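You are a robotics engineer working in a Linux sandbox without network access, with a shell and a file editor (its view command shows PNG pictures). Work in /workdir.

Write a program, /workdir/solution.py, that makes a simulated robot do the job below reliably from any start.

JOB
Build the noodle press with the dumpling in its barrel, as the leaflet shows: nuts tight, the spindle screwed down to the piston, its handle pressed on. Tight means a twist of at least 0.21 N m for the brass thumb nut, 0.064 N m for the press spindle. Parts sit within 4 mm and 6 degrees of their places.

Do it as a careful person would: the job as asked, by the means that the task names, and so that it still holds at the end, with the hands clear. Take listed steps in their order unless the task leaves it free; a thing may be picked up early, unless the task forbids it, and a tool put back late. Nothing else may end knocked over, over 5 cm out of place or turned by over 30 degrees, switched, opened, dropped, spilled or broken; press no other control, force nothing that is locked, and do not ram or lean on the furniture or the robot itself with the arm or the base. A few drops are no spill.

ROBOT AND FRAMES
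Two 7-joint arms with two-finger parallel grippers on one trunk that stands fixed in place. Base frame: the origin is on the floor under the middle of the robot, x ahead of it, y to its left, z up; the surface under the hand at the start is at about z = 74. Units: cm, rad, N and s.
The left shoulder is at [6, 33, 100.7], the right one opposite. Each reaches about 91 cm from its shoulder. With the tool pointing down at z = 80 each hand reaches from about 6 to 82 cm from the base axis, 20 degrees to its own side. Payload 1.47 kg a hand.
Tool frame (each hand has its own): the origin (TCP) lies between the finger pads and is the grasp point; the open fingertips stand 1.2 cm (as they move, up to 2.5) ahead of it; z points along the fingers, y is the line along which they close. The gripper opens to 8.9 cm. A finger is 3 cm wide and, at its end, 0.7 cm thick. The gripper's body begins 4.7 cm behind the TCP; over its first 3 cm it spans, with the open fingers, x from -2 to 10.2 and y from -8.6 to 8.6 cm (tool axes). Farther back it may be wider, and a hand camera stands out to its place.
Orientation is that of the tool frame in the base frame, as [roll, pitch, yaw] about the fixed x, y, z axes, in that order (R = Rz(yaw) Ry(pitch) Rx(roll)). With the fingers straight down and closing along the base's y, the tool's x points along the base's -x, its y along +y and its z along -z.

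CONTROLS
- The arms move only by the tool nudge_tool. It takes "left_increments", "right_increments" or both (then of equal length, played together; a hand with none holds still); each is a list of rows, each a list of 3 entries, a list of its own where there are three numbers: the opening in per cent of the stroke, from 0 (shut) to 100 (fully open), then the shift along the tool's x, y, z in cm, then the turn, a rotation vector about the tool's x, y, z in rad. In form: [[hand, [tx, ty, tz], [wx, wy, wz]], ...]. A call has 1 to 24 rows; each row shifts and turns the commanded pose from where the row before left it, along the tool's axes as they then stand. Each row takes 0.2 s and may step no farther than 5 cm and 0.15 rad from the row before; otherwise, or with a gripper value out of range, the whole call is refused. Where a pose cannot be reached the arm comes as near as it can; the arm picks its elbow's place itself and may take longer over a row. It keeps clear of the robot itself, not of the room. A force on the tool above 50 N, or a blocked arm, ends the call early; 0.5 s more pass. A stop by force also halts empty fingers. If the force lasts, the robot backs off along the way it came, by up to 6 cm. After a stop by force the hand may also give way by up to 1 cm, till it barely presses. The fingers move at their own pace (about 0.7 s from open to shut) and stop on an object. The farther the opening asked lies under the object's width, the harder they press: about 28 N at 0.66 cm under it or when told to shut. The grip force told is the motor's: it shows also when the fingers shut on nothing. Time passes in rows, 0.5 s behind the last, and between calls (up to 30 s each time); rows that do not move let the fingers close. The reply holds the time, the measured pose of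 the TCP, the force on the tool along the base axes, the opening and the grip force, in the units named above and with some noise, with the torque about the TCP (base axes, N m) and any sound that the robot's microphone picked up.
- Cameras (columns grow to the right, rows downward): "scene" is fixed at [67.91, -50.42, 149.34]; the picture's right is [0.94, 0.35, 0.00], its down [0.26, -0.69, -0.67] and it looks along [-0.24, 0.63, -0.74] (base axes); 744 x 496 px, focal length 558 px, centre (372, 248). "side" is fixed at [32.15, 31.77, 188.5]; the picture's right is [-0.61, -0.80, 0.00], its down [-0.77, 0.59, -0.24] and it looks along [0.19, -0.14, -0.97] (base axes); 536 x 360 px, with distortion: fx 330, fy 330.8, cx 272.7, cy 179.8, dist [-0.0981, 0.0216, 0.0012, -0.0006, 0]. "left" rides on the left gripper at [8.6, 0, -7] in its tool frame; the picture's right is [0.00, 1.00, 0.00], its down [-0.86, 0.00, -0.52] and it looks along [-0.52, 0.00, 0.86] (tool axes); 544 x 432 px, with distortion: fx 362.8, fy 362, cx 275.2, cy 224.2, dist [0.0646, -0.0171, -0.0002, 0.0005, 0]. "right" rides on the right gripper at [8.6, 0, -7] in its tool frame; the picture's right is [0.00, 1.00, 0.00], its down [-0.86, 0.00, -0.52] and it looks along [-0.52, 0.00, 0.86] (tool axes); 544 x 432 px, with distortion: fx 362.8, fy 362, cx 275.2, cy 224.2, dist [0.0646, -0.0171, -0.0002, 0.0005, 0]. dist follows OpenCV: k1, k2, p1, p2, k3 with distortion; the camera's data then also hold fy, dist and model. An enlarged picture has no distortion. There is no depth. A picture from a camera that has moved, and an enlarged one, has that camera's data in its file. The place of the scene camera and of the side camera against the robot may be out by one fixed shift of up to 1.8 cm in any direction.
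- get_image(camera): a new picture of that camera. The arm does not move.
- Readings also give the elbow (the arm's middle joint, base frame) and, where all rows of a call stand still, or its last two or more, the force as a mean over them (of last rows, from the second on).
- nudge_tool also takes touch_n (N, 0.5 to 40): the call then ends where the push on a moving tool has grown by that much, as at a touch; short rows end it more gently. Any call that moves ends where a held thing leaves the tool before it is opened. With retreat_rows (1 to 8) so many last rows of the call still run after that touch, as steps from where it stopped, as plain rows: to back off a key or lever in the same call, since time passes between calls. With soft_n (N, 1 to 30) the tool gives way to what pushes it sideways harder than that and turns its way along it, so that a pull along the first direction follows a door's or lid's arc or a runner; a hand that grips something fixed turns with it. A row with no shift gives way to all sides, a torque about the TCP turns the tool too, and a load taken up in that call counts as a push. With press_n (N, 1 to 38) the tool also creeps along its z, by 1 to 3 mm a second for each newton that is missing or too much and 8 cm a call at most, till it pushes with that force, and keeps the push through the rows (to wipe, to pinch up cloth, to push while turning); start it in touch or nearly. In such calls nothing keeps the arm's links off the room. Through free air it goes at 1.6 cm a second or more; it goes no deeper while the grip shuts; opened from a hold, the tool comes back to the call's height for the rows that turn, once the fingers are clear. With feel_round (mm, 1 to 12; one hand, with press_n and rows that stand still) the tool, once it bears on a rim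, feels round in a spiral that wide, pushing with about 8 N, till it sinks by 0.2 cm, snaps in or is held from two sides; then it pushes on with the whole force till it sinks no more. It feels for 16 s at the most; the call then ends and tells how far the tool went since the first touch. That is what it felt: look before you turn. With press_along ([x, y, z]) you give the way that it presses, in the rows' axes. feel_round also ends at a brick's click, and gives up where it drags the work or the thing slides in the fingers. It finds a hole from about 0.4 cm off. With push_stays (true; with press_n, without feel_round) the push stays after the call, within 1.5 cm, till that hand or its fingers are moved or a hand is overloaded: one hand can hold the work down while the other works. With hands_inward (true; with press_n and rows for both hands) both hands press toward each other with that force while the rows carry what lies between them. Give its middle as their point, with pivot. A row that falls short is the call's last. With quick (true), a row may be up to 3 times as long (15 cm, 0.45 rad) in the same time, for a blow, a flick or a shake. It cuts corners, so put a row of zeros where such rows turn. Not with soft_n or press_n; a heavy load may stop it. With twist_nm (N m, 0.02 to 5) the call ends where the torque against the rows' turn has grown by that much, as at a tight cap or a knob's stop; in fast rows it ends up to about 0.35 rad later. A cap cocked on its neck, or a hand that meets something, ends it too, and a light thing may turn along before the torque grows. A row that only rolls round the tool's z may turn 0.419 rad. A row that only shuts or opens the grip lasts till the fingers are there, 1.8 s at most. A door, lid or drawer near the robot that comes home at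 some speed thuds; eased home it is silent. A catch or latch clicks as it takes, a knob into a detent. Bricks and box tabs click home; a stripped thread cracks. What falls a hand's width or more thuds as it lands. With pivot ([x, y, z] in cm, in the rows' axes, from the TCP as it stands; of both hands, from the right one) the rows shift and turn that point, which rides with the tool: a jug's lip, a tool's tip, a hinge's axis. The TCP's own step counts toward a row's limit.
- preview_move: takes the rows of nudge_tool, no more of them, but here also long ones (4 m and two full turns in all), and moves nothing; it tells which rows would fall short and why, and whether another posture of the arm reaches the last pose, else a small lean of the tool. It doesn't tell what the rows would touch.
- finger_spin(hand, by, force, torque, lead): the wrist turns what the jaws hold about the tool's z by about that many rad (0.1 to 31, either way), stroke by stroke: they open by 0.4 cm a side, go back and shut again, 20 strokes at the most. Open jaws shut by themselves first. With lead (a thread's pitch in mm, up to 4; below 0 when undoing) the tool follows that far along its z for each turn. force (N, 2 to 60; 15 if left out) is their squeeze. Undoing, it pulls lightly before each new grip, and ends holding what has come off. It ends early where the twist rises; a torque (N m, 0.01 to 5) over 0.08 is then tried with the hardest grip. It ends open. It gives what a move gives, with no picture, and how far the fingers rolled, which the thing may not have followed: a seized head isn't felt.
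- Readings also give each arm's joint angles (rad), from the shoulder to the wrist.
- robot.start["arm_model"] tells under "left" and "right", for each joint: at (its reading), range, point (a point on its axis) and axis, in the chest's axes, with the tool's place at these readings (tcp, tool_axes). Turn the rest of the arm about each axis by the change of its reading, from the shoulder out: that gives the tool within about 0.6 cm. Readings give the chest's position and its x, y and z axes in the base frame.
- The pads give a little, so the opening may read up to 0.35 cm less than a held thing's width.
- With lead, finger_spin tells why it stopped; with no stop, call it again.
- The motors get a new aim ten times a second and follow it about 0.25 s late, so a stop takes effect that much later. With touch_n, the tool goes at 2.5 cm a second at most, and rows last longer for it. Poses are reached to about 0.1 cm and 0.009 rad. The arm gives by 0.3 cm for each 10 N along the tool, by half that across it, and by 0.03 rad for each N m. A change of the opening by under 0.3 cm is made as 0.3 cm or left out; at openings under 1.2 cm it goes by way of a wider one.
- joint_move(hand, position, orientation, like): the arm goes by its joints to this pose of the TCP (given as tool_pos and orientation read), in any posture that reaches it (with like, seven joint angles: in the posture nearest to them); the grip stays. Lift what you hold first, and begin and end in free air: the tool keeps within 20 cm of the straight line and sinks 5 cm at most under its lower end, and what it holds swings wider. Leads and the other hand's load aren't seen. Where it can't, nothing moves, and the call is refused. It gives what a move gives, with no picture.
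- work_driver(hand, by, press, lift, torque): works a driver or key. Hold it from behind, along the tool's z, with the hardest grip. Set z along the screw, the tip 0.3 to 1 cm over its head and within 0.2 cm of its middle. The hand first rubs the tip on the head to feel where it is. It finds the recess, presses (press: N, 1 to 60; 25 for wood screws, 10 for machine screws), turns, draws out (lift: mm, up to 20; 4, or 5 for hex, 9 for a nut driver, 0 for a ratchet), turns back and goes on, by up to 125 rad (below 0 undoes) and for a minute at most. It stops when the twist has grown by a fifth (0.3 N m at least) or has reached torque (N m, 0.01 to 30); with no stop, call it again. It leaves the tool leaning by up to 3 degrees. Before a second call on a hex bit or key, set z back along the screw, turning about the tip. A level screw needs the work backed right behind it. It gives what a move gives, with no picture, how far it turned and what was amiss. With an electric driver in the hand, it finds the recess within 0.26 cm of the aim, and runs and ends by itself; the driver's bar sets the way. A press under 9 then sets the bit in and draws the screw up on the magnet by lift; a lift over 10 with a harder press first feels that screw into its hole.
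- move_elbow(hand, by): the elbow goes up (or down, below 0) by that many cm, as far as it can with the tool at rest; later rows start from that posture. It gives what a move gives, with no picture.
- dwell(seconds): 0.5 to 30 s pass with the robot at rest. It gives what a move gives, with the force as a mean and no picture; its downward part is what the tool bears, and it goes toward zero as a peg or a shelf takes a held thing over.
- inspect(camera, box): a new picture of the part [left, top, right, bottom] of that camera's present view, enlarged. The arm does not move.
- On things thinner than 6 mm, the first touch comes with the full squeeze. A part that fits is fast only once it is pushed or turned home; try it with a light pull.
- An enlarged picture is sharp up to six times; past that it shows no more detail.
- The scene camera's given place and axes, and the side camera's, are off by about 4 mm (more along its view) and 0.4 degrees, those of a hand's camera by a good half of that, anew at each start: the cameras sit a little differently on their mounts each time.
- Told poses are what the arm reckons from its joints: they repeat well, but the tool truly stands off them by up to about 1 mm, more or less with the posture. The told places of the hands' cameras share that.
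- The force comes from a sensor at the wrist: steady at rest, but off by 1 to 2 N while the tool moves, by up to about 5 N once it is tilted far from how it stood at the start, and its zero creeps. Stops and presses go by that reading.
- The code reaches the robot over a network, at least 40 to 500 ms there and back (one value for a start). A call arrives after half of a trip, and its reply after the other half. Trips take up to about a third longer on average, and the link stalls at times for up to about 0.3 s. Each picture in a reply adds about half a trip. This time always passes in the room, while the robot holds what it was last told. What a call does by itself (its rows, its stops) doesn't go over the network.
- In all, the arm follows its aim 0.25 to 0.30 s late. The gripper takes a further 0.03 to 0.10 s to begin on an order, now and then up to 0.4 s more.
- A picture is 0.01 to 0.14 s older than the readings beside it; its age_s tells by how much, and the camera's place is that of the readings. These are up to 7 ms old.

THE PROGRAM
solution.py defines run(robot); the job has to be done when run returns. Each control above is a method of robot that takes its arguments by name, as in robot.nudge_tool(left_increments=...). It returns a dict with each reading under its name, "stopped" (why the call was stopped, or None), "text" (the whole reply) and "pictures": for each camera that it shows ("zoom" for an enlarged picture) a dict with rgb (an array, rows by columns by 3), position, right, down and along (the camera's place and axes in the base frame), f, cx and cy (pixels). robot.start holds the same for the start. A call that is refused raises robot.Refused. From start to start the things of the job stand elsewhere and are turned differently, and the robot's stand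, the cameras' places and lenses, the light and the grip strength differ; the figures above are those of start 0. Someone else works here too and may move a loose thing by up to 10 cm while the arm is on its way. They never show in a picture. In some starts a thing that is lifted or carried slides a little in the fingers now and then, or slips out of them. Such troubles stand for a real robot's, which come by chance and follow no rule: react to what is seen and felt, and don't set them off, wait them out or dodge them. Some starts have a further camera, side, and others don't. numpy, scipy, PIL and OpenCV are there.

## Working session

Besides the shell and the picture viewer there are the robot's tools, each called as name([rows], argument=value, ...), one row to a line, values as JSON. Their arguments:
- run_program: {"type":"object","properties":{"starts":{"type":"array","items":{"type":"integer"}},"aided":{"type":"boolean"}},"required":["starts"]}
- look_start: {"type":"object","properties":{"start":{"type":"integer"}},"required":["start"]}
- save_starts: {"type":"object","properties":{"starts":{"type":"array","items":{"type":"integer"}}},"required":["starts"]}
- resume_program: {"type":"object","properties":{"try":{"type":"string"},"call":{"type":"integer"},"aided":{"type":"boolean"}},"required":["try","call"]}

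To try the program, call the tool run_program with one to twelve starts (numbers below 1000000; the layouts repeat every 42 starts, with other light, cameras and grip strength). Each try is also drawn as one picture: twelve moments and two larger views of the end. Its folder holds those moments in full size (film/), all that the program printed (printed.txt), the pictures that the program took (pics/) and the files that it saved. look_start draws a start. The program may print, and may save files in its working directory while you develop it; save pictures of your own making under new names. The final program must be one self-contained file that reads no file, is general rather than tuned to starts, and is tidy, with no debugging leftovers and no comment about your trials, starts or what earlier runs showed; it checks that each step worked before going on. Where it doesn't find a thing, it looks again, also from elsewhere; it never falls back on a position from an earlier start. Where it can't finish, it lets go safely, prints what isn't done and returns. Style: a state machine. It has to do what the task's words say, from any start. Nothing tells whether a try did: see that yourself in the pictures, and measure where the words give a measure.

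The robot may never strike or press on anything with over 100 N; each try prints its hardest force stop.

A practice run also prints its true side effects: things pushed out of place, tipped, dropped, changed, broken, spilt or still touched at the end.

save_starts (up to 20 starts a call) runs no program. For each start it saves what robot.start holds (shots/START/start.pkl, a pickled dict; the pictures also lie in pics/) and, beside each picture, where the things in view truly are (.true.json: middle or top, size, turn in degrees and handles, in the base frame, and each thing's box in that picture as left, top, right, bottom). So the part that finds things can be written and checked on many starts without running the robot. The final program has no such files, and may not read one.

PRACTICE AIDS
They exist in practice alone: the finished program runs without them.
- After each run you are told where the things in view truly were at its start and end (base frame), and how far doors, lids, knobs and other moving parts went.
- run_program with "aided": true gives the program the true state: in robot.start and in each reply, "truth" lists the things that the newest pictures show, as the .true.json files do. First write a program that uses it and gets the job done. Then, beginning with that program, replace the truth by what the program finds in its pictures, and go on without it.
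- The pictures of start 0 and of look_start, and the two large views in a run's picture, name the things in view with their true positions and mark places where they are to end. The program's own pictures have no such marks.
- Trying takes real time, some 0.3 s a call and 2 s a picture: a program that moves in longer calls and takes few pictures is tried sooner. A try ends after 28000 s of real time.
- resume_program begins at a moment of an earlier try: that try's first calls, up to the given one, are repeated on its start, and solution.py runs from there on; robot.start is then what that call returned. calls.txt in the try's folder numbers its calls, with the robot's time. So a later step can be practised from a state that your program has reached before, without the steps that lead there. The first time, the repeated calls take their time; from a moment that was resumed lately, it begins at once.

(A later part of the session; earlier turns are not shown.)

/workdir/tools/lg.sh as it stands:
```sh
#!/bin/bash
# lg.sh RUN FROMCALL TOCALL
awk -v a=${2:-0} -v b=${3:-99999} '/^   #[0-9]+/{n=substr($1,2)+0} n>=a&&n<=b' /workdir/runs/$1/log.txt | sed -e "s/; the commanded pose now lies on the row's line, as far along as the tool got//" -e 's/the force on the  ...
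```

run_program(starts=[0,1,2,3,4,5,6,7,8,9], aided=true)

```text
start 0: the program ran to its end; ended at 909 s after 411 calls; force stops 0; side effects: press dumpling on the floor; picture: runs/051_start0/film.png
truly, at the start (base frame, cm): cast iron press foot middle [61.2, 25.0, 75.6], turned -90.0 degrees; catch dish middle [49.5, 48.2, 75.2], turned -94.0 degrees; three-cornered plate middle [52.4, 68.5, 74.8], turned -94.0 degrees; three-armed yoke middle [67.8, 67.3, 75.4], turned -94.0 degrees; press leg middle [72.2, 6.5, 84.4], turned -90.0 degrees; brass sleeve middle [62.7, 6.5, 79.1], turned -90.0 degrees; press leg middle [72.2, -1.0, 84.4], turned -90.0 degrees; brass sleeve middle [62.7, -1.0, 79.1], turned -90.0 degrees; press leg middle [72.2, -8.5, 84.4], turned -90.0 degrees; brass sleeve middle [62.7, -8.5, 79.1], turned -90.0 degrees; holed die cup middle [60.4, 46.3, 75.6], turned -94.0 degrees; press barrel middle [62.7, -18.0, 77.5], turned -90.0 degrees; rice dumpling middle [48.7, -18.0, 76.1], turned -90.0 degrees; press piston middle [54.2, -8.5, 77.0], turned -90.0 degrees; brass thumb nut middle [47.2, 6.5, 75.1], turned -90.0 degrees; brass thumb nut middle [47.2, -1.0, 75.1], turned -90.0 degrees
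truly, at the end (base frame, cm): cast iron press foot middle [61.1, 25.2, 75.6], turned -90.0 degrees; catch dish middle [61.0, 25.3, 76.2], turned -77.0 degrees; three-cornered plate middle [62.9, 25.3, 83.6], turned -90.0 degrees; three-armed yoke middle [67.8, 67.3, 75.4], turned -94.0 degrees; press leg middle [68.3, 25.2, 85.4], turned -90.0 degrees; brass sleeve middle [62.7, 6.5, 79.1], turned -90.0 degrees; press leg middle [57.5, 31.4, 85.4], turned -150.0 degrees; brass sleeve middle [62.7, -1.0, 79.1], turned -90.0 degrees; press leg middle [57.6, 18.9, 85.4], turned -29.0 degrees; brass sleeve middle [62.7, -8.5, 79.1], turned -90.0 degrees; holed die cup middle [61.2, 25.2, 84.4], turned 145.0 degrees; press barrel middle [61.3, 25.3, 86.7], turned 1.0 degrees; rice dumpling middle [27.3, 11.8, 2.1], turned 47.0 degrees; press piston middle [54.1, -8.4, 77.0], turned -89.0 degrees; brass thumb nut middle [47.2, 6.5, 75.1], turned -90.0 degrees; brass thumb nut middle [47.2, -1.0, 75.1], turned -90.0 degrees
DROP plate call 119 from [52. 61. 86.] press [61. 25.] -> [([53.5, 64.9, 74.8], 0)]
  (call 119, ALIGN)
plate: dropped
   found [51.6 64.9 74.8] tilt 0 (call 131)
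DROP dumpling call 207 from [58. 25. 98.] press [61. 25.] -> [([27.3, 11.8, 2.1], 90)]
  (call 207, ALIGN)
dumpling: dropped
   found [83.   5.2 76.1] tilt 90 (call 288)
  (call 288, CHOOSE)
dumpling: no hand can stand the dumpling up again
   found [83.   5.1 76.3] tilt 83 (call 303)
  (call 303, CHOOSE)
dumpling: no hand can stand the dumpling up again
   found [83.3  6.  76.1] tilt 90 (call 315)
  (call 315, CHOOSE)
dumpling: no hand can stand the dumpling up again
   found [83.3  5.9 75.9] tilt 90 (call 327)
  (call 327, CHOOSE)
dumpling: no hand can stand the dumpling up again
GAVE UP dumpling
DROP piston call 338 from [55. -4. 83.] press [61. 25.] -> [([54.2, -8.5, 77.0], 0)]
  (call 338, ALIGN)
piston: dropped
   found [54.1 -8.5 77. ] tilt 0 (call 352)
  (call 370, SEAT)
piston: it does not come to rest in its place
  (call 383, SEAT)
piston: it does not come to rest in its place
  (call 406, SEAT)
piston: it does not come to rest in its place
GAVE UP piston
Not done: piston, sleeve, sleeve, sleeve, yoke, nut, nut, nut, spindle, handle
clock 909.4 calls 411 left to do 10

start 1: the program ran to its end; ended at 1448 s after 624 calls; force stops 0; side effects: none; picture: runs/051_start1/film.png
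truly, at the start (base frame, cm): cast iron press foot middle [56.2, 10.0, 75.6], turned -90.0 degrees; catch dish middle [45.7, 30.0, 75.2], turned -90.0 degrees; three-cornered plate middle [47.0, 50.5, 74.8], turned -90.0 degrees; three-armed yoke middle [62.5, 50.5, 75.4], turned -90.0 degrees; press leg middle [67.2, -8.5, 84.4], turned -90.0 degrees; brass sleeve middle [57.7, -8.5, 79.1], turned -90.0 degrees; press leg middle [67.2, -16.0, 84.4], turned -90.0 degrees; brass sleeve middle [57.7, -16.0, 79.1], turned -90.0 degrees; press leg middle [67.2, -23.5, 84.4], turned -90.0 degrees; brass sleeve middle [57.7, -23.5, 79.1], turned -90.0 degrees; holed die cup middle [56.7, 29.0, 75.6], turned -90.0 degrees; press barrel middle [57.7, -33.0, 77.5], turned -90.0 degrees; rice dumpling middle [43.7, -33.0, 76.1], turned -90.0 degrees; press piston middle [49.2, -23.5, 77.0], turned -90.0 degrees; brass thumb nut middle [42.2, -8.5, 75.1], turned -90.0 degrees; brass thumb nut middle [42.2, -16.0, 75.1], turned -90.0 degrees
truly, at the end (base frame, cm): cast iron press foot middle [56.2, 10.0, 75.6], turned -90.0 degrees; catch dish middle [56.2, 10.0, 76.2], turned -92.0 degrees; three-cornered plate middle [55.3, 8.4, 83.6], turned 150.0 degrees; three-armed yoke middle [58.0, 10.0, 94.5], turned -90.0 degrees; press leg middle [63.4, 10.0, 85.4], turned 0.0 degrees; brass sleeve middle [63.5, 10.0, 88.7], turned -58.0 degrees; press leg middle [52.6, 16.3, 85.4], turned 30.0 degrees; brass sleeve middle [52.6, 16.3, 88.7], turned -30.0 degrees; press leg middle [52.6, 3.8, 85.4], turned -30.0 degrees; brass sleeve middle [52.6, 3.8, 88.7], turned -61.0 degrees; holed die cup middle [56.3, 9.9, 84.4], turned -90.0 degrees; press barrel middle [56.4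, 9.9, 86.7], turned -1.0 degrees; rice dumpling middle [56.6, 10.0, 85.3], turned -130.0 degrees; press piston middle [56.5, 9.9, 89.6], turned -51.0 degrees; brass thumb nut middle [63.4, 10.0, 95.7], turned -90.0 degrees; brass thumb nut middle [52.6, 16.3, 95.7], turned -155.0 degrees
DROP plate call 125 from [47. 42. 86.] press [56. 10.] -> [([47.9, 47.1, 74.8], 0)]
  (call 125, ALIGN)
plate: dropped
   found [46.1 47.1 74.8] tilt 0 (call 137)
  (call 218, CHECK)
dumpling: it is not in its place
   found [56.5 10.1 84.9] tilt 1 (call 231)
  (call 231, CHOOSE)
dumpling: no hand can bring the dumpling to the press
   found [56.5 10.1 84.8] tilt 0 (call 243)
  (call 243, CHOOSE)
dumpling: no hand can bring the dumpling to the press
   found [56.5 10.  84.9] tilt 0 (call 255)
  (call 255, CHOOSE)
dumpling: no hand can bring the dumpling to the press
   found [56.4 10.1 84.7] tilt 0 (call 267)
  (call 267, CHOOSE)
dumpling: no hand can bring the dumpling to the press
GAVE UP dumpling
DROP piston call 282 from [45. -8. 85.] press [56. 10.] -> [([46.7, -12.9, 77.0], 0)]
  (call 282, ALIGN)
piston: dropped
   found [ 46.7 -13.   77. ] tilt 0 (call 296)
DROP yoke call 395 from [60. 45. 83.] press [56. 10.] -> [([62.4, 50.5, 75.4], 0)]
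  (call 395, ALIGN)
yoke: dropped
   found [60.6 50.5 75.4] tilt 0 (call 407)
DROP nut call 456 from [45. -9. 87.] press [56. 10.] -> [([63.4, 10.0, 95.7], 0), ([43.3, -14.1, 75.1], 0)]
  (call 456, ALIGN)
nut: dropped
   found [ 43.2 -14.2  75.1] tilt 0 (call 469)
DROP handle call 585 from [63. 26. 91.] press [56. 10.] -> []
  (call 585, ALIGN)
handle: dropped
   found [64.4 27.8 75.6] tilt 0 (call 600)
  long seat handle (call 619)
The noodle press is built.
clock 1448.0 calls 624 left to do 0

start 2: the program ran to its end; ended at 656 s after 268 calls; force stops 0; side effects: press die on the floor; picture: runs/051_start2/film.png
truly, at the start (base frame, cm): cast iron press foot middle [61.2, 15.0, 75.6], turned -90.0 degrees; catch dish middle [51.1, 36.1, 75.2], turned -88.0 degrees; three-cornered plate middle [51.7, 56.6, 74.8], turned -88.0 degrees; three-armed yoke middle [67.2, 57.2, 75.4], turned -88.0 degrees; press leg middle [72.2, -3.5, 84.4], turned -90.0 degrees; brass sleeve middle [62.7, -3.5, 79.1], turned -90.0 degrees; press leg middle [72.2, -11.0, 84.4], turned -90.0 degrees; brass sleeve middle [62.7, -11.0, 79.1], turned -90.0 degrees; press leg middle [72.2, -18.5, 84.4], turned -90.0 degrees; brass sleeve middle [62.7, -18.5, 79.1], turned -90.0 degrees; holed die cup middle [62.1, 35.5, 75.6], turned -88.0 degrees; press barrel middle [62.7, -28.0, 77.5], turned -90.0 degrees; rice dumpling middle [48.7, -28.0, 76.1], turned -90.0 degrees; press piston middle [54.2, -18.5, 77.0], turned -90.0 degrees; brass thumb nut middle [47.2, -3.5, 75.1], turned -90.0 degrees; brass thumb nut middle [47.2, -11.0, 75.1], turned -90.0 degrees
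truly, at the end (base frame, cm): cast iron press foot middle [61.2, 15.0, 75.6], turned -90.0 degrees; catch dish middle [61.0, 15.1, 76.2], turned -44.0 degrees; three-cornered plate middle [63.1, 15.1, 83.6], turned -90.0 degrees; three-armed yoke middle [67.2, 57.2, 75.4], turned -88.0 degrees; press leg middle [68.4, 15.0, 85.4], turned -90.0 degrees; brass sleeve middle [62.7, -3.5, 79.1], turned -90.0 degrees; press leg middle [57.6, 21.3, 85.4], turned 30.0 degrees; brass sleeve middle [62.7, -11.0, 79.1], turned -90.0 degrees; press leg middle [57.6, 8.8, 85.4], turned -30.0 degrees; brass sleeve middle [62.7, -18.5, 79.1], turned -90.0 degrees; holed die cup middle [62.6, 14.8, 1.2], turned 170.0 degrees; press barrel middle [62.7, -28.0, 77.5], turned -90.0 degrees; rice dumpling middle [48.7, -28.0, 76.1], turned -90.0 degrees; press piston middle [54.2, -18.5, 77.0], turned -90.0 degrees; brass thumb nut middle [47.2, -3.5, 75.1], turned -90.0 degrees; brass thumb nut middle [47.2, -11.0, 75.1], turned -90.0 degrees
  (call 34, REACH)
dish: it is not where it was
   found [53.1 42.1 75.2] tilt 0 (call 47)
DROP dish call 58 from [54. 34. 81.] press [61. 15.] -> [([53.1, 41.7, 75.2], 0)]
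  (call 58, ALIGN)
dish: dropped
   found [53.2 41.8 75.2] tilt 0 (call 70)
  (call 81, ALIGN)
dish: the left hand fell short: stopped in row 7 (left hand): the held thing left the tool; the commanded pose is now the measured one
DROP cup call 186 from [55. 16. 99.] press [61. 15.] -> [([62.6, 14.8, 1.2], 0)]
  (call 186, ALIGN)
cup: dropped
   found [62.6 12.  78.9] tilt 103 (call 213)
  (call 213, CHOOSE)
cup: no hand can stand the cup up again
   found [62.3 17.2 76.6] tilt 180 (call 225)
  (call 225, CHOOSE)
cup: no hand can stand the cup up again
   found [82.2 -0.9 77.2] tilt 109 (call 254)
  (call 254, CHOOSE)
cup: no hand can stand the cup up again
   found [82.3 -0.8 77.3] tilt 113 (call 266)
  (call 266, CHOOSE)
cup: no hand can stand the cup up again
GAVE UP cup
Not done: cup, barrel, dumpling, piston, sleeve, sleeve, sleeve, yoke, nut, nut, nut, spindle, handle
clock 656.3 calls 268 left to do 13

start 3: the program ran to its end; ended at 1356 s after 554 calls; force stops 0; side effects: none; picture: runs/051_start3/film.png
truly, at the start (base frame, cm): cast iron press foot middle [61.2, 25.0, 75.6], turned -90.0 degrees; catch dish middle [49.8, 46.4, 75.2], turned -92.0 degrees; three-cornered plate middle [51.7, 66.8, 74.8], turned -92.0 degrees; three-armed yoke middle [67.2, 66.3, 75.4], turned -92.0 degrees; press leg middle [72.3, 6.3, 84.4], turned -91.0 degrees; brass sleeve middle [62.8, 6.4, 79.1], turned -91.0 degrees; press leg middle [72.2, -1.2, 84.4], turned -91.0 degrees; brass sleeve middle [62.7, -1.1, 79.1], turned -91.0 degrees; press leg middle [72.1, -8.7, 84.4], turned -91.0 degrees; brass sleeve middle [62.6, -8.6, 79.1], turned -91.0 degrees; holed die cup middle [60.8, 45.0, 75.6], turned -92.0 degrees; press barrel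 middle [62.5, -18.1, 77.5], turned -91.0 degrees; rice dumpling middle [48.5, -18.0, 76.1], turned -91.0 degrees; press piston middle [54.1, -8.5, 77.0], turned -91.0 degrees; brass thumb nut middle [47.3, 6.5, 75.1], turned -91.0 degrees; brass thumb nut middle [47.2, -1.0, 75.1], turned -91.0 degrees
truly, at the end (base frame, cm): cast iron press foot middle [61.2, 25.0, 75.6], turned -90.0 degrees; catch dish middle [61.1, 25.0, 76.2], turned -90.0 degrees; three-cornered plate middle [62.9, 25.0, 83.6], turned -89.0 degrees; three-armed yoke middle [63.1, 24.6, 95.4], turned -88.0 degrees; press leg middle [68.4, 25.0, 85.4], turned -90.0 degrees; brass sleeve middle [68.4, 25.1, 88.7], turned -44.0 degrees; press leg middle [57.3, 31.2, 85.5], turned -150.0 degrees; brass sleeve middle [57.2, 31.1, 88.8], turned -41.0 degrees; press leg middle [57.6, 18.7, 85.5], turned -30.0 degrees; brass sleeve middle [57.5, 18.7, 88.8], turned -24.0 degrees; holed die cup middle [61.2, 24.9, 84.4], turned 149.0 degrees; press barrel middle [61.3, 25.0, 86.8], turned -120.0 degrees; rice dumpling middle [61.2, 25.0, 85.4], turned -29.0 degrees; press piston middle [61.5, 25.0, 89.8], turned -45.0 degrees; brass thumb nut middle [47.1, 6.4, 75.1], turned -94.0 degrees; brass thumb nut middle [47.1, -1.1, 75.1], turned -91.0 degrees
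DROP dish call 38 from [57. 28. 82.] press [61. 25.] -> [([53.1, 36.3, 75.8], 9)]
  (call 38, ALIGN)
dish: dropped
   found [53.  36.1 75.8] tilt 8 (call 50)
DROP dumpling call 205 from [57. 21. 98.] press [61. 25.] -> [([44.5, 5.5, 76.7], 49)]
  (call 205, ALIGN)
dumpling: dropped
   found [44.4  5.4 76.6] tilt 84 (call 280)
DROP yoke call 409 from [ 62.  35. 100.] press [61. 25.] -> [([64.6, 39.1, 76.5], 11)]
  (call 409, ALIGN)
yoke: dropped
   found [62.7 39.  76.6] tilt 10 (call 421)
  long seat yoke (call 454)
  (call 458, CHECK)
yoke: it is not in its place
  (call 488, SEARCH)
yoke: it is nowhere to be seen
  (call 520, SEARCH)
yoke: it is nowhere to be seen
  (call 553, SEARCH)
yoke: it is nowhere to be seen
GAVE UP yoke
Not done: yoke, nut, nut, nut, spindle, handle
clock 1356.0 calls 554 left to do 6

start 4: the program ran to its end; ended at 450 s after 191 calls; force stops 0; side effects: none; picture: runs/051_start4/film.png
truly, at the start (base frame, cm): cast iron press foot middle [51.2, 25.0, 75.6], turned -90.0 degrees; catch dish middle [41.4, 46.1, 75.2], turned -89.0 degrees; three-cornered plate middle [42.3, 66.6, 74.8], turned -89.0 degrees; three-armed yoke middle [57.8, 66.9, 75.4], turned -89.0 degrees; press leg middle [62.2, 6.5, 84.4], turned -90.0 degrees; brass sleeve middle [52.7, 6.5, 79.1], turned -90.0 degrees; press leg middle [62.2, -1.0, 84.4], turned -90.0 degrees; brass sleeve middle [52.7, -1.0, 79.1], turned -90.0 degrees; press leg middle [62.2, -8.5, 84.4], turned -90.0 degrees; brass sleeve middle [52.7, -8.5, 79.1], turned -90.0 degrees; holed die cup middle [52.4, 45.3, 75.6], turned -89.0 degrees; press barrel middle [52.7, -18.0, 77.5], turned -90.0 degrees; rice dumpling middle [38.7, -18.0, 76.1], turned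 -90.0 degrees; press piston middle [44.2, -8.5, 77.0], turned -90.0 degrees; brass thumb nut middle [37.2, 6.5, 75.1], turned -90.0 degrees; brass thumb nut middle [37.2, -1.0, 75.1], turned -90.0 degrees
truly, at the end (base frame, cm): cast iron press foot middle [51.2, 25.0, 75.6], turned -90.0 degrees; catch dish middle [50.6, 25.8, 76.5], turned 111.0 degrees; three-cornered plate middle [42.3, 66.6, 74.8], turned -89.0 degrees; three-armed yoke middle [57.8, 66.9, 75.4], turned -89.0 degrees; press leg middle [64.8, -2.2, 75.3], turned -178.0 degrees; brass sleeve middle [52.7, 6.5, 79.1], turned -90.0 degrees; press leg middle [62.2, -1.0, 84.4], turned -90.0 degrees; brass sleeve middle [52.7, -1.0, 79.1], turned -90.0 degrees; press leg middle [62.2, -8.5, 84.4], turned -90.0 degrees; brass sleeve middle [52.7, -8.5, 79.1], turned -90.0 degrees; holed die cup middle [52.4, 45.3, 75.6], turned -89.0 degrees; press barrel middle [52.7, -18.0, 77.5], turned -90.0 degrees; rice dumpling middle [38.7, -18.0, 76.1], turned -90.0 degrees; press piston middle [44.2, -8.5, 77.0], turned -90.0 degrees; brass thumb nut middle [37.2, 6.5, 75.1], turned -90.0 degrees; brass thumb nut middle [37.2, -1.0, 75.1], turned -90.0 degrees
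  (call 35, GRASP)
dish: it is not in the fingers
   found [41.3 45.9 75.3] tilt 0 (call 47)
  (call 82, ALIGN)
leg: the left hand fell short: stopped in row 17 (left hand): the force on the tool changed by as much as was asked; the commanded pose now lies on the row's line, as far along as the tool got
  (call 108, SEAT)
leg: it does not go in
  (call 134, SEAT)
leg: it does not go in
  (call 160, SEAT)
leg: it does not go in
  (call 186, SEAT)
leg: it does not go in
GAVE UP leg
Not done: leg, leg, leg, plate, cup, barrel, dumpling, piston, sleeve, sleeve, sleeve, yoke, nut, nut, nut, spindle, handle
clock 450.1 calls 191 left to do 17

start 5: the program ran to its end; ended at 577 s after 278 calls; force stops 0; side effects: none; picture: runs/051_start5/film.png
truly, at the start (base frame, cm): cast iron press foot middle [57.5, 25.5, 75.6], turned -89.0 degrees; catch dish middle [45.6, 45.7, 75.2], turned -89.0 degrees; three-cornered plate middle [46.6, 66.2, 74.8], turned -89.0 degrees; three-armed yoke middle [62.1, 66.4, 75.4], turned -89.0 degrees; press leg middle [66.4, 7.3, 84.4], turned -88.0 degrees; brass sleeve middle [56.9, 6.9, 79.1], turned -88.0 degrees; press leg middle [66.7, -0.2, 84.4], turned -88.0 degrees; brass sleeve middle [57.2, -0.5, 79.1], turned -88.0 degrees; press leg middle [67.0, -7.7, 84.4], turned -88.0 degrees; brass sleeve middle [57.5, -8.0, 79.1], turned -88.0 degrees; holed die cup middle [56.7, 44.9, 75.6], turned -89.0 degrees; press barrel middle [57.8, -17.5, 77.5], turned -88.0 degrees; rice dumpling middle [43.9, -18.0, 76.1], turned -88.0 degrees; press piston middle [49.0, -8.4, 77.0], turned -88.0 degrees; brass thumb nut middle [41.5, 6.4, 75.1], turned -88.0 degrees; brass thumb nut middle [41.7, -1.1,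 75.1], turned -88.0 degrees
truly, at the end (base frame, cm): cast iron press foot middle [59.1, 27.0, 75.6], turned -91.0 degrees; catch dish middle [59.2, 27.1, 76.2], turned -80.0 degrees; three-cornered plate middle [60.8, 26.8, 83.1], turned -89.0 degrees; three-armed yoke middle [62.1, 66.5, 75.4], turned -89.0 degrees; press leg middle [66.2, 26.6, 85.5], turned -1.0 degrees; brass sleeve middle [56.9, 6.9, 79.1], turned -88.0 degrees; press leg middle [55.4, 32.9, 85.5], turned -61.0 degrees; brass sleeve middle [57.2, -0.5, 79.1], turned -88.0 degrees; press leg middle [33.8, 20.1, 74.9], turned -134.0 degrees; brass sleeve middle [57.5, -8.0, 79.1], turned -88.0 degrees; holed die cup middle [59.0, 26.7, 84.2], turned 150.0 degrees; press barrel middle [57.8, -17.5, 77.5], turned -88.0 degrees; rice dumpling middle [43.9, -18.1, 76.1], turned -88.0 degrees; press piston middle [49.0, -8.4, 77.0], turned -88.0 degrees; brass thumb nut middle [41.5, 6.4, 75.1], turned -88.0 degrees; brass thumb nut middle [41.7, -1.1, 75.1], turned -88.0 degrees
DROP plate call 119 from [ 54.  30. 101.] press [57. 26.] -> [([41.5, 54.9, 75.3], 5)]
  (call 119, ALIGN)
plate: dropped
   found [39.9 53.8 75.4] tilt 4 (call 138)
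  (call 168, SEAT)
plate: it does not go in
  long seat cup (call 206)
  (call 210, CHECK)
cup: it is not in its place
   found [58.9 26.5 83.9] tilt 15 (call 222)
  (call 248, SEAT)
cup: it does not go in
  (call 267, SEAT)
cup: it does not go in
  (call 276, REACH)
cup: it is not where it was
GAVE UP cup
Not done: cup, barrel, dumpling, piston, sleeve, sleeve, sleeve, yoke, nut, nut, nut, spindle, handle
clock 577.1 calls 278 left to do 13

start 6: the program ran to its end; ended at 581 s after 250 calls; force stops 0; side effects: none; picture: runs/051_start6/film.png
truly, at the start (base frame, cm): cast iron press foot middle [53.8, 10.1, 75.6], turned -92.0 degrees; catch dish middle [46.0, 30.4, 75.2], turned -89.0 degrees; three-cornered plate middle [46.9, 51.0, 74.8], turned -89.0 degrees; three-armed yoke middle [62.4, 51.3, 75.4], turned -89.0 degrees; press leg middle [67.2, -8.5, 84.4], turned -90.0 degrees; brass sleeve middle [57.7, -8.5, 79.1], turned -90.0 degrees; press leg middle [67.2, -16.0, 84.4], turned -90.0 degrees; brass sleeve middle [57.7, -16.0, 79.1], turned -90.0 degrees; press leg middle [67.2, -23.5, 84.4], turned -90.0 degrees; brass sleeve middle [57.7, -23.5, 79.1], turned -90.0 degrees; holed die cup middle [57.0, 29.7, 75.6], turned -89.0 degrees; press barrel middle [57.7, -33.0, 77.5], turned -90.0 degrees; rice dumpling middle [43.7, -33.0, 76.1], turned -90.0 degrees; press piston middle [49.2, -23.5, 77.0], turned -90.0 degrees; brass thumb nut middle [42.2, -8.5, 75.1], turned -90.0 degrees; brass thumb nut middle [42.2, -16.0, 75.1], turned -90.0 degrees
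truly, at the end (base frame, cm): cast iron press foot middle [53.8, 10.1, 75.6], turned -92.0 degrees; catch dish middle [53.7, 10.1, 76.2], turned -111.0 degrees; three-cornered plate middle [55.6, 10.0, 83.6], turned -92.0 degrees; three-armed yoke middle [62.4, 51.2, 75.4], turned -89.0 degrees; press leg middle [61.0, 9.8, 85.4], turned -2.0 degrees; brass sleeve middle [57.7, -8.5, 79.1], turned -90.0 degrees; press leg middle [50.4, 16.5, 85.4], turned 28.0 degrees; brass sleeve middle [57.7, -16.0, 79.1], turned -90.0 degrees; press leg middle [50.0, 4.0, 85.4], turned -32.0 degrees; brass sleeve middle [57.7, -23.5, 79.1], turned -90.0 degrees; holed die cup middle [53.4, 23.9, 76.2], turned -93.0 degrees; press barrel middle [57.7, -33.0, 77.5], turned -90.0 degrees; rice dumpling middle [43.7, -33.0, 76.1], turned -90.0 degrees; press piston middle [49.2, -23.5, 77.0], turned -90.0 degrees; brass thumb nut middle [42.2, -8.5, 75.1], turned -90.0 degrees; brass thumb nut middle [42.2, -16.0, 75.1], turned -90.0 degrees
DROP dish call 39 from [50. 14. 82.] press [54. 10.] -> [([48.4, 22.4, 76.1], 6)]
  (call 39, ALIGN)
dish: dropped
   found [48.3 22.4 76.2] tilt 6 (call 51)
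DROP cup call 164 from [ 52.  20. 101.] press [54. 10.] -> [([53.4, 23.5, 76.3], 14)]
  (call 164, ALIGN)
cup: dropped
   found [53.3 23.4 75.8] tilt 170 (call 176)
  (call 183, GRASP)
cup: the fingers met something on their way in
   found [53.3 23.4 75.7] tilt 170 (call 196)
  (call 203, REACH)
cup: it is not where it was
   found [53.3 23.4 75.8] tilt 170 (call 221)
  (call 228, GRASP)
cup: the fingers met something on their way in
   found [53.3 23.5 75.9] tilt 168 (call 241)
  (call 248, GRASP)
cup: the fingers met something on their way in
GAVE UP cup
Not done: cup, barrel, dumpling, piston, sleeve, sleeve, sleeve, yoke, nut, nut, nut, spindle, handle
clock 581.4 calls 250 left to do 13

start 7: the program ran to its end; ended at 926 s after 448 calls; force stops 0; side effects: none; picture: runs/051_start7/film.png
truly, at the start (base frame, cm): cast iron press foot middle [51.2, 20.0, 75.6], turned -90.0 degrees; catch dish middle [40.7, 40.0, 75.2], turned -90.0 degrees; three-cornered plate middle [42.0, 60.5, 74.8], turned -90.0 degrees; three-armed yoke middle [57.5, 60.5, 75.4], turned -90.0 degrees; press leg middle [62.2, 1.5, 84.4], turned -90.0 degrees; brass sleeve middle [52.7, 1.5, 79.1], turned -90.0 degrees; press leg middle [62.2, -6.0, 84.4], turned -90.0 degrees; brass sleeve middle [52.7, -6.0, 79.1], turned -90.0 degrees; press leg middle [62.2, -13.5, 84.4], turned -90.0 degrees; brass sleeve middle [52.7, -13.5, 79.1], turned -90.0 degrees; holed die cup middle [51.7, 39.0, 75.6], turned -90.0 degrees; press barrel middle [52.7, -23.0, 77.5], turned -90.0 degrees; rice dumpling middle [38.7, -23.0, 76.1], turned -90.0 degrees; press piston middle [44.2, -13.5, 77.0], turned -90.0 degrees; brass thumb nut middle [37.2, 1.5, 75.1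], turned -90.0 degrees; brass thumb nut middle [37.2, -6.0, 75.1], turned -90.0 degrees
truly, at the end (base frame, cm): cast iron press foot middle [51.2, 20.0, 75.6], turned -90.0 degrees; catch dish middle [51.2, 20.0, 76.2], turned -79.0 degrees; three-cornered plate middle [53.1, 20.1, 83.6], turned -90.0 degrees; three-armed yoke middle [57.5, 60.5, 75.4], turned -90.0 degrees; press leg middle [58.4, 20.0, 85.4], turned 0.0 degrees; brass sleeve middle [56.7, 5.1, 75.7], turned 1.0 degrees; press leg middle [47.6, 26.3, 85.4], turned -60.0 degrees; brass sleeve middle [52.7, -6.0, 79.1], turned -90.0 degrees; press leg middle [47.6, 13.8, 85.4], turned -31.0 degrees; brass sleeve middle [52.7, -13.5, 79.1], turned -90.0 degrees; holed die cup middle [51.3, 20.1, 84.4], turned -18.0 degrees; press barrel middle [51.3, 20.1, 86.7], turned -108.0 degrees; rice dumpling middle [51.3, 20.0, 85.3], turned -14.0 degrees; press piston middle [51.3, 20.1, 89.6], turned -44.0 degrees; brass thumb nut middle [37.2, 1.5, 75.1], turned -90.0 degrees; brass thumb nut middle [37.2, -6.0, 75.1], turned -90.0 degrees
DROP dish call 38 from [48. 20. 82.] press [51. 20.] -> [([39.9, 23.8, 75.7], 12)]
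  (call 38, ALIGN)
dish: dropped
   found [39.9 23.7 75.7] tilt 12 (call 50)
DROP cup call 168 from [38. 30. 99.] press [51. 20.] -> [([40.5, 31.1, 76.2], 20)]
  (call 168, ALIGN)
cup: dropped
   found [40.5 31.  76.1] tilt 20 (call 181)
DROP dumpling call 232 from [ 41. -15.  85.] press [51. 20.] -> [([39.4, -20.2, 76.1], 0)]
  (call 232, ALIGN)
dumpling: dropped
   found [ 39.4 -20.1  76.1] tilt 0 (call 246)
  (call 308, SEAT)
sleeve: it does not come to rest in its place
  (call 320, SEAT)
sleeve: it does not come to rest in its place
  (call 322, PUT_DOWN)
sleeve: the left hand fell short: stopped in row 5 (left hand): the held thing left the tool; the commanded pose is now the measured one
   found [74.8 31.3 79.5] tilt 19 (call 384)
  (call 384, CHOOSE)
sleeve: no hand can bring the sleeve to the press
  (call 447, SEARCH)
sleeve: it is nowhere to be seen
GAVE UP sleeve
Not done: sleeve, sleeve, sleeve, yoke, nut, nut, nut, spindle, handle
clock 926.0 calls 448 left to do 9

start 8: the program ran to its end; ended at 1954 s after 772 calls; force stops 0; side effects: none; picture: runs/051_start8/film.png
truly, at the start (base frame, cm): cast iron press foot middle [56.2, 15.0, 75.6], turned -90.0 degrees; catch dish middle [44.2, 37.3, 75.2], turned -89.0 degrees; three-cornered plate middle [45.2, 57.8, 74.8], turned -89.0 degrees; three-armed yoke middle [60.7, 58.0, 75.4], turned -89.0 degrees; press leg middle [67.2, -3.5, 84.4], turned -90.0 degrees; brass sleeve middle [57.7, -3.5, 79.1], turned -90.0 degrees; press leg middle [67.2, -11.0, 84.4], turned -90.0 degrees; brass sleeve middle [57.7, -11.0, 79.1], turned -90.0 degrees; press leg middle [67.2, -18.5, 84.4], turned -90.0 degrees; brass sleeve middle [57.7, -18.5, 79.1], turned -90.0 degrees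; holed die cup middle [55.2, 36.5, 75.6], turned -89.0 degrees; press barrel middle [57.7, -28.0, 77.5], turned -90.0 degrees; rice dumpling middle [43.7, -28.0, 76.1], turned -90.0 degrees; press piston middle [49.2, -18.5, 77.0], turned -90.0 degrees; brass thumb nut middle [42.2, -3.5, 75.1], turned -90.0 degrees; brass thumb nut middle [42.2, -11.0, 75.1], turned -90.0 degrees
truly, at the end (base frame, cm): cast iron press foot middle [56.2, 15.0, 75.6], turned -90.0 degrees; catch dish middle [56.2, 15.1, 76.2], turned -71.0 degrees; three-cornered plate middle [58.0, 15.0, 83.6], turned -90.0 degrees; three-armed yoke middle [58.0, 15.0, 94.5], turned -90.0 degrees; press leg middle [63.4, 15.0, 85.4], turned -90.0 degrees; brass sleeve middle [63.4, 15.0, 88.8], turned -58.0 degrees; press leg middle [52.6, 21.3, 85.4], turned 30.0 degrees; brass sleeve middle [52.7, 21.3, 88.8], turned -58.0 degrees; press leg middle [52.6, 8.8, 85.4], turned -29.0 degrees; brass sleeve middle [52.5, 8.8, 88.7], turned -60.0 degrees; holed die cup middle [56.3, 14.9, 84.4], turned 151.0 degrees; press barrel middle [56.4, 14.9, 86.7], turned 16.0 degrees; rice dumpling middle [56.3, 15.0, 85.3], turned 122.0 degrees; press piston middle [56.5, 14.9, 89.6], turned -45.0 degrees; brass thumb nut middle [59.4, 11.1, 84.7], turned -91.0 degrees; brass thumb nut middle [63.4, 15.0, 95.7], turned -90.0 degrees
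  (call 182, GRASP)
dumpling: the left hand fell short: stopped in row 4 (left hand): the held thing left the tool; the commanded pose is now the measured one
   found [ 43.9 -28.   76.1] tilt 0 (call 198)
DROP dumpling call 209 from [53.  6. 98.] press [56. 15.] -> [([48.8, -5.5, 76.1], 180)]
  (call 209, ALIGN)
dumpling: dropped
   found [48.7 -5.5 76.1] tilt 0 (call 223)
DROP piston call 254 from [ 50. -16.  80.] press [56. 15.] -> [([49.3, -18.3, 77.0], 0)]
  (call 254, ALIGN)
piston: dropped
   found [ 49.3 -18.3  77. ] tilt 0 (call 268)
  long seat sleeve (call 353)
DROP nut call 389 from [64. 15. 99.] press [56. 15.] -> [([59.4, 11.1, 84.7], 0), ([42.2, -10.9, 75.1], 0)]
  (call 389, ALIGN)
nut: dropped
  (call 393, CHECK)
nut: it is not in its place
   found [77.9 -4.6 74.7] tilt 0 (call 487)
  (call 487, CHOOSE)
nut: no hand can bring the nut to the press
   found [76.8  2.3 75.3] tilt 90 (call 583)
  (call 583, CHOOSE)
nut: no hand can stand the nut up again
   found [79.  -3.7 75.3] tilt 90 (call 671)
  (call 671, CHOOSE)
nut: no hand can stand the nut up again
GAVE UP nut
DROP nut call 703 from [49.  5. 99.] press [56. 15.] -> [([59.4, 11.1, 84.7], 0), ([63.4, 15.0, 95.7], 0)]
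  (call 703, ALIGN)
nut: dropped
   found [47.  -2.2 74.8] tilt 0 (call 716)
  (call 736, SEAT)
nut: it does not come to rest in its place
  (call 744, SEAT)
nut: it does not come to rest in its place
  (call 765, SEAT)
nut: it does not come to rest in its place
GAVE UP nut
Not done: nut, spindle, handle
clock 1954.1 calls 772 left to do 3

start 9: the program ran to its end; ended at 2048 s after 738 calls; force stops 0; side effects: none; picture: runs/051_start9/film.png
truly, at the start (base frame, cm): cast iron press foot middle [46.2, 20.0, 75.6], turned -90.0 degrees; catch dish middle [35.7, 40.0, 75.2], turned -90.0 degrees; three-cornered plate middle [37.0, 60.5, 74.8], turned -90.0 degrees; three-armed yoke middle [52.5, 60.5, 75.4], turned -90.0 degrees; press leg middle [57.2, 1.5, 84.4], turned -90.0 degrees; brass sleeve middle [47.7, 1.5, 79.1], turned -90.0 degrees; press leg middle [57.2, -6.0, 84.4], turned -90.0 degrees; brass sleeve middle [47.7, -6.0, 79.1], turned -90.0 degrees; press leg middle [57.2, -13.5, 84.4], turned -90.0 degrees; brass sleeve middle [47.7, -13.5, 79.1], turned -90.0 degrees; holed die cup middle [46.7, 39.0, 75.6], turned -90.0 degrees; press barrel middle [47.7, -23.0, 77.5], turned -90.0 degrees; rice dumpling middle [33.7, -23.0, 76.1], turned -90.0 degrees; press piston middle [39.2, -13.5, 77.0], turned -90.0 degrees; brass thumb nut middle [32.2, 1.5, 75.1], turned -90.0 degrees; brass thumb nut middle [32.2, -6.0, 75.1], turned -90.0 degrees
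truly, at the end (base frame, cm): cast iron press foot middle [46.2, 20.0, 75.6], turned -90.0 degrees; catch dish middle [46.2, 20.0, 76.2], turned -128.0 degrees; three-cornered plate middle [45.2, 18.5, 83.6], turned 150.0 degrees; three-armed yoke middle [52.5, 60.5, 75.4], turned -90.0 degrees; press leg middle [53.4, 20.0, 85.4], turned 0.0 degrees; brass sleeve middle [47.8, 1.5, 79.1], turned -87.0 degrees; press leg middle [42.6, 26.3, 85.4], turned -60.0 degrees; brass sleeve middle [47.7, -6.0, 79.1], turned -90.0 degrees; press leg middle [42.6, 13.8, 85.4], turned -31.0 degrees; brass sleeve middle [47.7, -13.5, 79.1], turned -90.0 degrees; holed die cup middle [46.2, 19.9, 84.4], turned 150.0 degrees; press barrel middle [46.2, 19.9, 86.7], turned -105.0 degrees; rice dumpling middle [46.2, 20.0, 85.3], turned -81.0 degrees; press piston middle [45.2, 3.1, 77.0], turned -91.0 degrees; brass thumb nut middle [32.2, 1.5, 75.1], turned -90.0 degrees; brass thumb nut middle [32.2, -6.0, 75.1], turned -90.0 degrees
DROP dish call 38 from [43. 20. 82.] press [46. 20.] -> [([38.0, 26.9, 76.5], 26)]
  (call 38, ALIGN)
dish: dropped
   found [70.2  4.9 74.8] tilt 0 (call 111)
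  (call 111, CHOOSE)
dish: no hand can bring the dish to the press
   found [71.   4.3 74.8] tilt 0 (call 166)
  (call 166, CHOOSE)
dish: no hand can bring the dish to the press
   found [38.1 27.  76.5] tilt 26 (call 220)
DROP plate call 315 from [38. 47. 91.] press [46. 20.] -> [([39.2, 52.3, 74.8], 0)]
  (call 315, ALIGN)
plate: dropped
   found [37.5 52.3 74.8] tilt 0 (call 327)
  long seat cup (call 367)
DROP piston call 421 from [ 43.  17. 100.] press [46. 20.] -> [([45.2, 3.1, 77.0], 0)]
  (call 421, ALIGN)
piston: dropped
   found [66.4 33.1 75.9] tilt 107 (call 505)
  (call 505, CHOOSE)
piston: no hand can stand the piston up again
   found [69.1 14.9 75.8] tilt 107 (call 575)
  (call 575, CHOOSE)
piston: no hand can stand the piston up again
   found [69.3 37.2 77.7] tilt 92 (call 662)
  (call 662, CHOOSE)
piston: no hand can stand the piston up again
   found [69.2 36.9 77.2] tilt 94 (call 736)
  (call 736, CHOOSE)
piston: no hand can stand the piston up again
GAVE UP piston
Not done: piston, sleeve, sleeve, sleeve, yoke, nut, nut, nut, spindle, handle
clock 2047.9 calls 738 left to do 10
```

```bash
cd /workdir; tools/lg.sh 051_start1 205 219 | cut -c1-200; echo; tools/lg.sh 051_start7 292 323 | cut -c1-200
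```

```text
 #205 [475.1] R nudge 10 {touch_n: 7} p[43.78 -33.46 78.84] f[0.4 0.4 0.] t[-0.04 0.06 0.02] w5.8 g0.0 q[0.19 2.49 -2.24] 
 #206 [476.4] R nudge 1 p[43.92 -33.43 78.91] f[0.6 0.3 0.6] t[-0.01 0.04 0.01] w3.77 g2.0 q[0.19 2.49 -2.24] 
 #207 [478.2] R nudge 5 p[43.82 -33.51 82.36] f[0.5 0.3 -0.7] t[-0.03 0.07 0.01] w3.77 g2.3 q[0.18 2.48 -2.21] 
ALIGN dumpling call 207 t 478 
 #208 [482.6] R nudge 16 p[54.71 7.03 100.91] f[0.8 -0.2 -0.8] t[0.06 0.11 0.02] w3.77 g1.7 q[0.6 1.55 -0.27] 
 TRUE rice dumpling [55.0, 7.5, 98.1] -135.0 0 [96.4, 99.8]
 track foot+ d[0.01 -0.02 -0.] r[0. 0. 0.14] -> [56.24 9.95 74.] yaw -0.3 like 0.68
 fit barrel d[0.04 0.05 0.] r[0. 0. 0.] -> [56.4 9.91 83.6] top [56.4 9.91 89.78] yaw -0.3 like 0.7
 #210 [488.1] R nudge 18 {touch_n: 7} p[56.25 9.58 95.18] f[0.9 0.1 -0.7] t[0.02 0.13 0.03] w3.77 g2.2 q[0.56 1.52 -0.21] 
 TRUE rice dumpling [56.6, 10.0, 92.4] -135.0 0 [90.7, 94.2]
 track foot+ d[-0.02 0.02 -0.] r[0. 0. -0.06] -> [56.22 9.97 74.] yaw -0.3 like 0.70
 fit barrel d[-0.01 -0.01 0.] r[0. 0. -0.] -> [56.37 9.92 83.6] top [56.37 9.92 89.78] yaw -0.3 like 0.74
SEAT dumpling call 211 t 488 
 #212 [490.5] R nudge 2 {touch_n: 7} p[56.14 9.48 94.86] f[0.9 0. -0.7] t[0.02 0.12 0.01] w3.77 g1.8 q[0.56 1.53 -0.21] 
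 #213 [494.6] R nudge 16 {touch_n: 5} p[56.22 9.6 93.34] f[0.7 0. -0.8] t[0.01 0.08 0.01] w3.77 g1.9 q[0.55 1.54 -0.21] 
 #214 [496.9] R nudge 7 {touch_n: 4} p[56.16 9.64 92.71] f[0.7 0. -0.6] t[0.01 0.1 0.02] w3.77 g1.4 q[0.55 1.55 -0.21] 
 gap 0.00
RELEASE dumpling call 214 t 497 
 #215 [499.4] R nudge 6 p[55.67 8.71 96.61] f[0.7 0. -0.4] t[0.04 0.09 0.01] w5.77 g0.0 q[0.57 1.54 -0.23] 
CHECK dumpling call 215 t 499 
 TRUE rice dumpling [56.6, 10.0, 85.3] -130.0 0 [83.6, 87.0]
 #217 [502.2] R nudge 7 p[53.59 7.7 105.82] f[1.4 -0.5 -0.7] t[0.12 0.14 0.08] w5.77 g0.1 q[0.56 1.82 0.08] 
 TRUE rice dumpling [56.6, 10.0, 85.3] -130.0 0 [83.6, 87.0]
 track foot+ d[-0. -0.03 -0.] r[0. 0. -0.] -> [56.22 9.94 74.] yaw -0.3 like 0.73
 fit dumpling d[0.18 0.02 0.01] r[-0.31 0.32 0.] -> [56.55 9.91 83.61] top [56.57 9.93 87.01] yaw -0.3 like 0.87
TROUBLE it is not in its place
RECOVER dumpling call 218 t 502 
SEARCH dumpling call 218 t 502 
 #219 [505.0] L nudge 1 p[43.92 58.94 110.02] f[0. -0.2 -0.3] t[0.04 -0.01 -0.01] w8.87 g0.1 q[0.02 1.72 0.] 

 TRUE brass sleeve [52.7, 1.5, 79.1] -90.0 0 [74.4, 83.9]
 track sleeve d[0.04 -0.32 0.] r[0. 0. 0.] -> [52.71 1.42 74.4] yaw 0.0 like 0.82
 #293 [587.5] L nudge 3 p[52.71 1.39 88.9] f[0.5 -0.5 -0.4] t[0.08 0.06 0.] w3.47 g0.0 q[0.56 1.75 -0.01] 
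 TRUE brass sleeve [52.7, 1.5, 79.1] -90.0 0 [74.4, 83.9]
 track sleeve d[0.04 0. 0.] r[0. 0. 0.] -> [52.75 1.42 74.4] yaw 0.0 like 0.83
GRASP sleeve call 294 t 588 
 #295 [590.9] L nudge 13 {touch_n: 7} p[52.76 1.45 82.86] f[0.3 -0.2 0.1] t[0.03 0.02 0.] w3.47 g0.1 q[0.55 1.81 0.04] 
 #296 [592.0] L nudge 1 p[52.77 1.44 82.89] f[0.4 -0.4 0.3] t[0.03 0.02 0.] w1.57 g28.1 q[0.55 1.81 0.04] 
 #297 [593.6] L nudge 5 p[52.75 1.47 86.39] f[0.1 -0.3 -1.1] t[0.04 0. 0.] w1.51 g27.5 q[0.57 1.79 0.02] 
ALIGN sleeve call 297 t 594 
 #298 [596.5] L nudge 11 p[58.52 19.99 107.38] f[0.2 -0.6 -1.1] t[0.08 0.01 -0.01] w1.51 g28.2 q[0.44 1.46 0.05] 
 TRUE brass sleeve [58.4, 20.0, 100.4] -48.0 1 [95.7, 105.2]
 track sleeve d[0. 0. 0.] r[0. 0. 0.] -> [58.5 19.94 98.89] yaw 30.1 like 0.00
 track foot+ d[-0.05 -0. -0.] r[0. 0. -0.07] -> [51.2 19.93 74.] yaw -0.1 like 0.69
 fit leg d[0. -0.01 0.] r[0. 0. -0.] -> [58.41 19.91 75.5] top [58.41 19.91 95.4] yaw -0.1 like 0.42
 #300 [599.8] L nudge 9 {touch_n: 7} p[58.43 19.93 104.76] f[0.7 0.4 -1.1] t[0.04 0.04 0.] w1.51 g28.1 q[0.43 1.55 0.05] 
 TRUE brass sleeve [58.3, 20.0, 97.8] -48.0 1 [93.1, 102.6]
 track sleeve d[-0.05 -0.06 0.01] r[-0.24 -0.54 0.] -> [58.36 19.82 96.28] yaw 30.1 like 0.28
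 track foot+ d[0.02 -0.04 -0.] r[0. 0. -0.14] -> [51.23 19.89 74.] yaw -0.2 like 0.72
 fit leg d[-0. -0.02 -0.] r[0. 0. -0.01] -> [58.43 19.83 75.5] top [58.43 19.83 95.4] yaw -0.3 like 0.43
SEAT sleeve call 301 t 600 
 #302 [601.6] L nudge 2 {touch_n: 7} p[58.56 19.86 104.37] f[0.4 -0.3 -1.2] t[0.04 0.03 -0.01] w1.51 g27.5 q[0.43 1.54 0.05] 
 #303 [605.2] L nudge 15 {touch_n: 5} p[58.55 19.89 102.83] f[-0.1 -0.3 -1.2] t[0.04 -0.03 -0.01] w1.51 g28.0 q[0.43 1.58 0.05] 
 #304 [609.3] L nudge 20 {touch_n: 10} p[58.56 19.9 95.66] f[0.1 0. 0.] t[0.04 0. -0.01] w1.51 g27.5 q[0.41 1.75 0.06] stopped in row 18 : TOUCH
 #305 [610.6] L nudge 5 {touch_n: 10} p[58.54 19.91 95.65] f[-0.2 0.3 0.] t[0. 0.01 0.] w1.51 g27.8 q[0.41 1.76 0.06] stopped in row 3 : TOUCH
 #306 [611.8] L nudge 5 {touch_n: 10} p[58.53 19.92 95.64] f[0.5 -0.3 -1.1] t[-0.07 -0.08 -0.01] w1.51 g27.9 q[0.41 1.76 0.06] stopped in row 3 : TOUCH
 #307 [613.7] L nudge 24 {touch_n: 8} p[58.53 19.94 95.64] f[0.7 -0.1 -0.2] t[-0.03 -0.04 0.] w1.51 g27.9 q[0.41 1.75 0.06] stopped in row 7 : TOUCH
 #308 [615.6] L nudge 24 {touch_n: 8} p[58.53 19.91 95.64] f[0.6 -0.1 0.1] t[0.03 -0.02 0.] w1.51 g27.8 q[0.41 1.75 0.06] stopped in row 7 : TOUCH
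TROUBLE it does not come to rest in its place
RECOVER sleeve call 308 t 616 
 #309 [619.2] L nudge 15 p[58.43 19.83 107.35] f[0.3 -0.1 -1.3] t[0.01 0.02 -0.01] w1.51 g28.0 q[0.41 1.45 0.04] 
ALIGN sleeve call 309 t 619 
 #310 [620.5] L nudge 3 p[58.5 19.94 107.39] f[0. -0.3 -1.1] t[0.04 -0.02 -0.01] w1.51 g27.7 q[0.41 1.44 0.05] 
 TRUE brass sleeve [58.4, 20.0, 100.5] -50.0 0 [95.7, 105.2]
 track sleeve d[0. 0. 0.] r[0. 0. 0.] -> [58.36 19.92 98.91] yaw 29.9 like 0.00
 track foot+ d[0. 0.02 0.] r[0. 0. 0.28] -> [51.23 19.91 74.] yaw 0.0 like 0.68
 fit leg d[-0. -0.01 -0.] r[0. 0. -0.] -> [58.43 19.87 75.5] top [58.43 19.87 95.4] yaw 0.0 like 0.38
 #312 [623.6] L nudge 9 {touch_n: 7} p[58.59 19.91 104.74] f[0.2 -0.6 -0.8] t[0.08 0.02 -0.01] w1.51 g28.7 q[0.4 1.52 0.05] 
 TRUE brass sleeve [58.5, 20.0, 97.9] -50.0 0 [93.1, 102.6]
 track sleeve d[0.14 -0.02 0.] r[-0.17 -0.53 -0.] -> [58.59 19.87 96.26] yaw 29.9 like 0.28
SEAT sleeve call 313 t 624 
 #314 [624.8] L nudge 2 {touch_n: 7} p[58.47 19.93 104.41] f[0.4 0.1 -1.1] t[-0.04 0.02 0.] w1.51 g28.6 q[0.4 1.53 0.05] 
 #315 [628.6] L nudge 16 {touch_n: 5} p[58.49 19.93 102.84] f[0.4 -0.3 -1.3] t[0.04 0.03 0.] w1.51 g27.5 q[0.4 1.57 0.05] 
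 #316 [632.8] L nudge 20 {touch_n: 10} p[58.62 19.9 95.62] f[-0.7 0.1 0.4] t[0. 0.02 -0.01] w1.51 g27.9 q[0.39 1.74 0.07] stopped in row 18 : TOUCH
 #317 [634.0] L nudge 5 {touch_n: 10} p[58.56 19.88 95.61] f[0.9 0.1 -0.1] t[-0.03 -0.07 0.] w1.51 g28.3 q[0.38 1.75 0.07] stopped in row 3 : TOUCH
 #318 [635.2] L nudge 5 {touch_n: 10} p[58.6 19.91 95.61] f[0.4 0.3 0.5] t[-0.04 0.01 -0.01] w1.51 g28.2 q[0.38 1.75 0.06] stopped in row 3 : TOUCH
 #319 [637.2] L nudge 24 {touch_n: 8} p[58.6 19.92 95.61] f[0.7 -0.2 0.3] t[-0.03 -0.06 -0.01] w1.51 g28.0 q[0.38 1.75 0.06] stopped in row 7 : TOUCH
 #320 [639.2] L nudge 24 {touch_n: 8} p[58.61 19.92 95.61] f[-0.3 0.1 0.3] t[0. -0.02 -0.01] w1.51 g27.7 q[0.38 1.75 0.06] stopped in row 7 : TOUCH
TROUBLE it does not come to rest in its place
RECOVER sleeve call 320 t 639 
 #321 [642.8] L nudge 15 p[58.6 19.86 107.32] f[0.4 0.1 -1.2] t[-0.02 0.03 0.] w1.51 g27.9 q[0.38 1.43 0.05] 
PUT_DOWN sleeve call 321 t 643 
 #322 [644.6] L nudge 10 p[55.04 8.68 99.81] f[0.3 0.4 -0.2] t[-0.04 0.03 -0.01] w0.0 g22.6 q[0.47 1.62 -0.02] heard: thud, thud | stopped in row 5 : the held thing left the tool
TROUBLE the left hand fell short: stopped in row 5 : the held thing left the tool
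RECOVER sleeve call 322 t 645 
SEARCH sleeve call 322 t 645 
 #323 [646.0] L nudge 1 p[55.04 8.67 99.8] f[0.5 0. -0.3] t[0. 0.06 0.] w8.87 g0.1 q[0.47 1.62 -0.02] 
```

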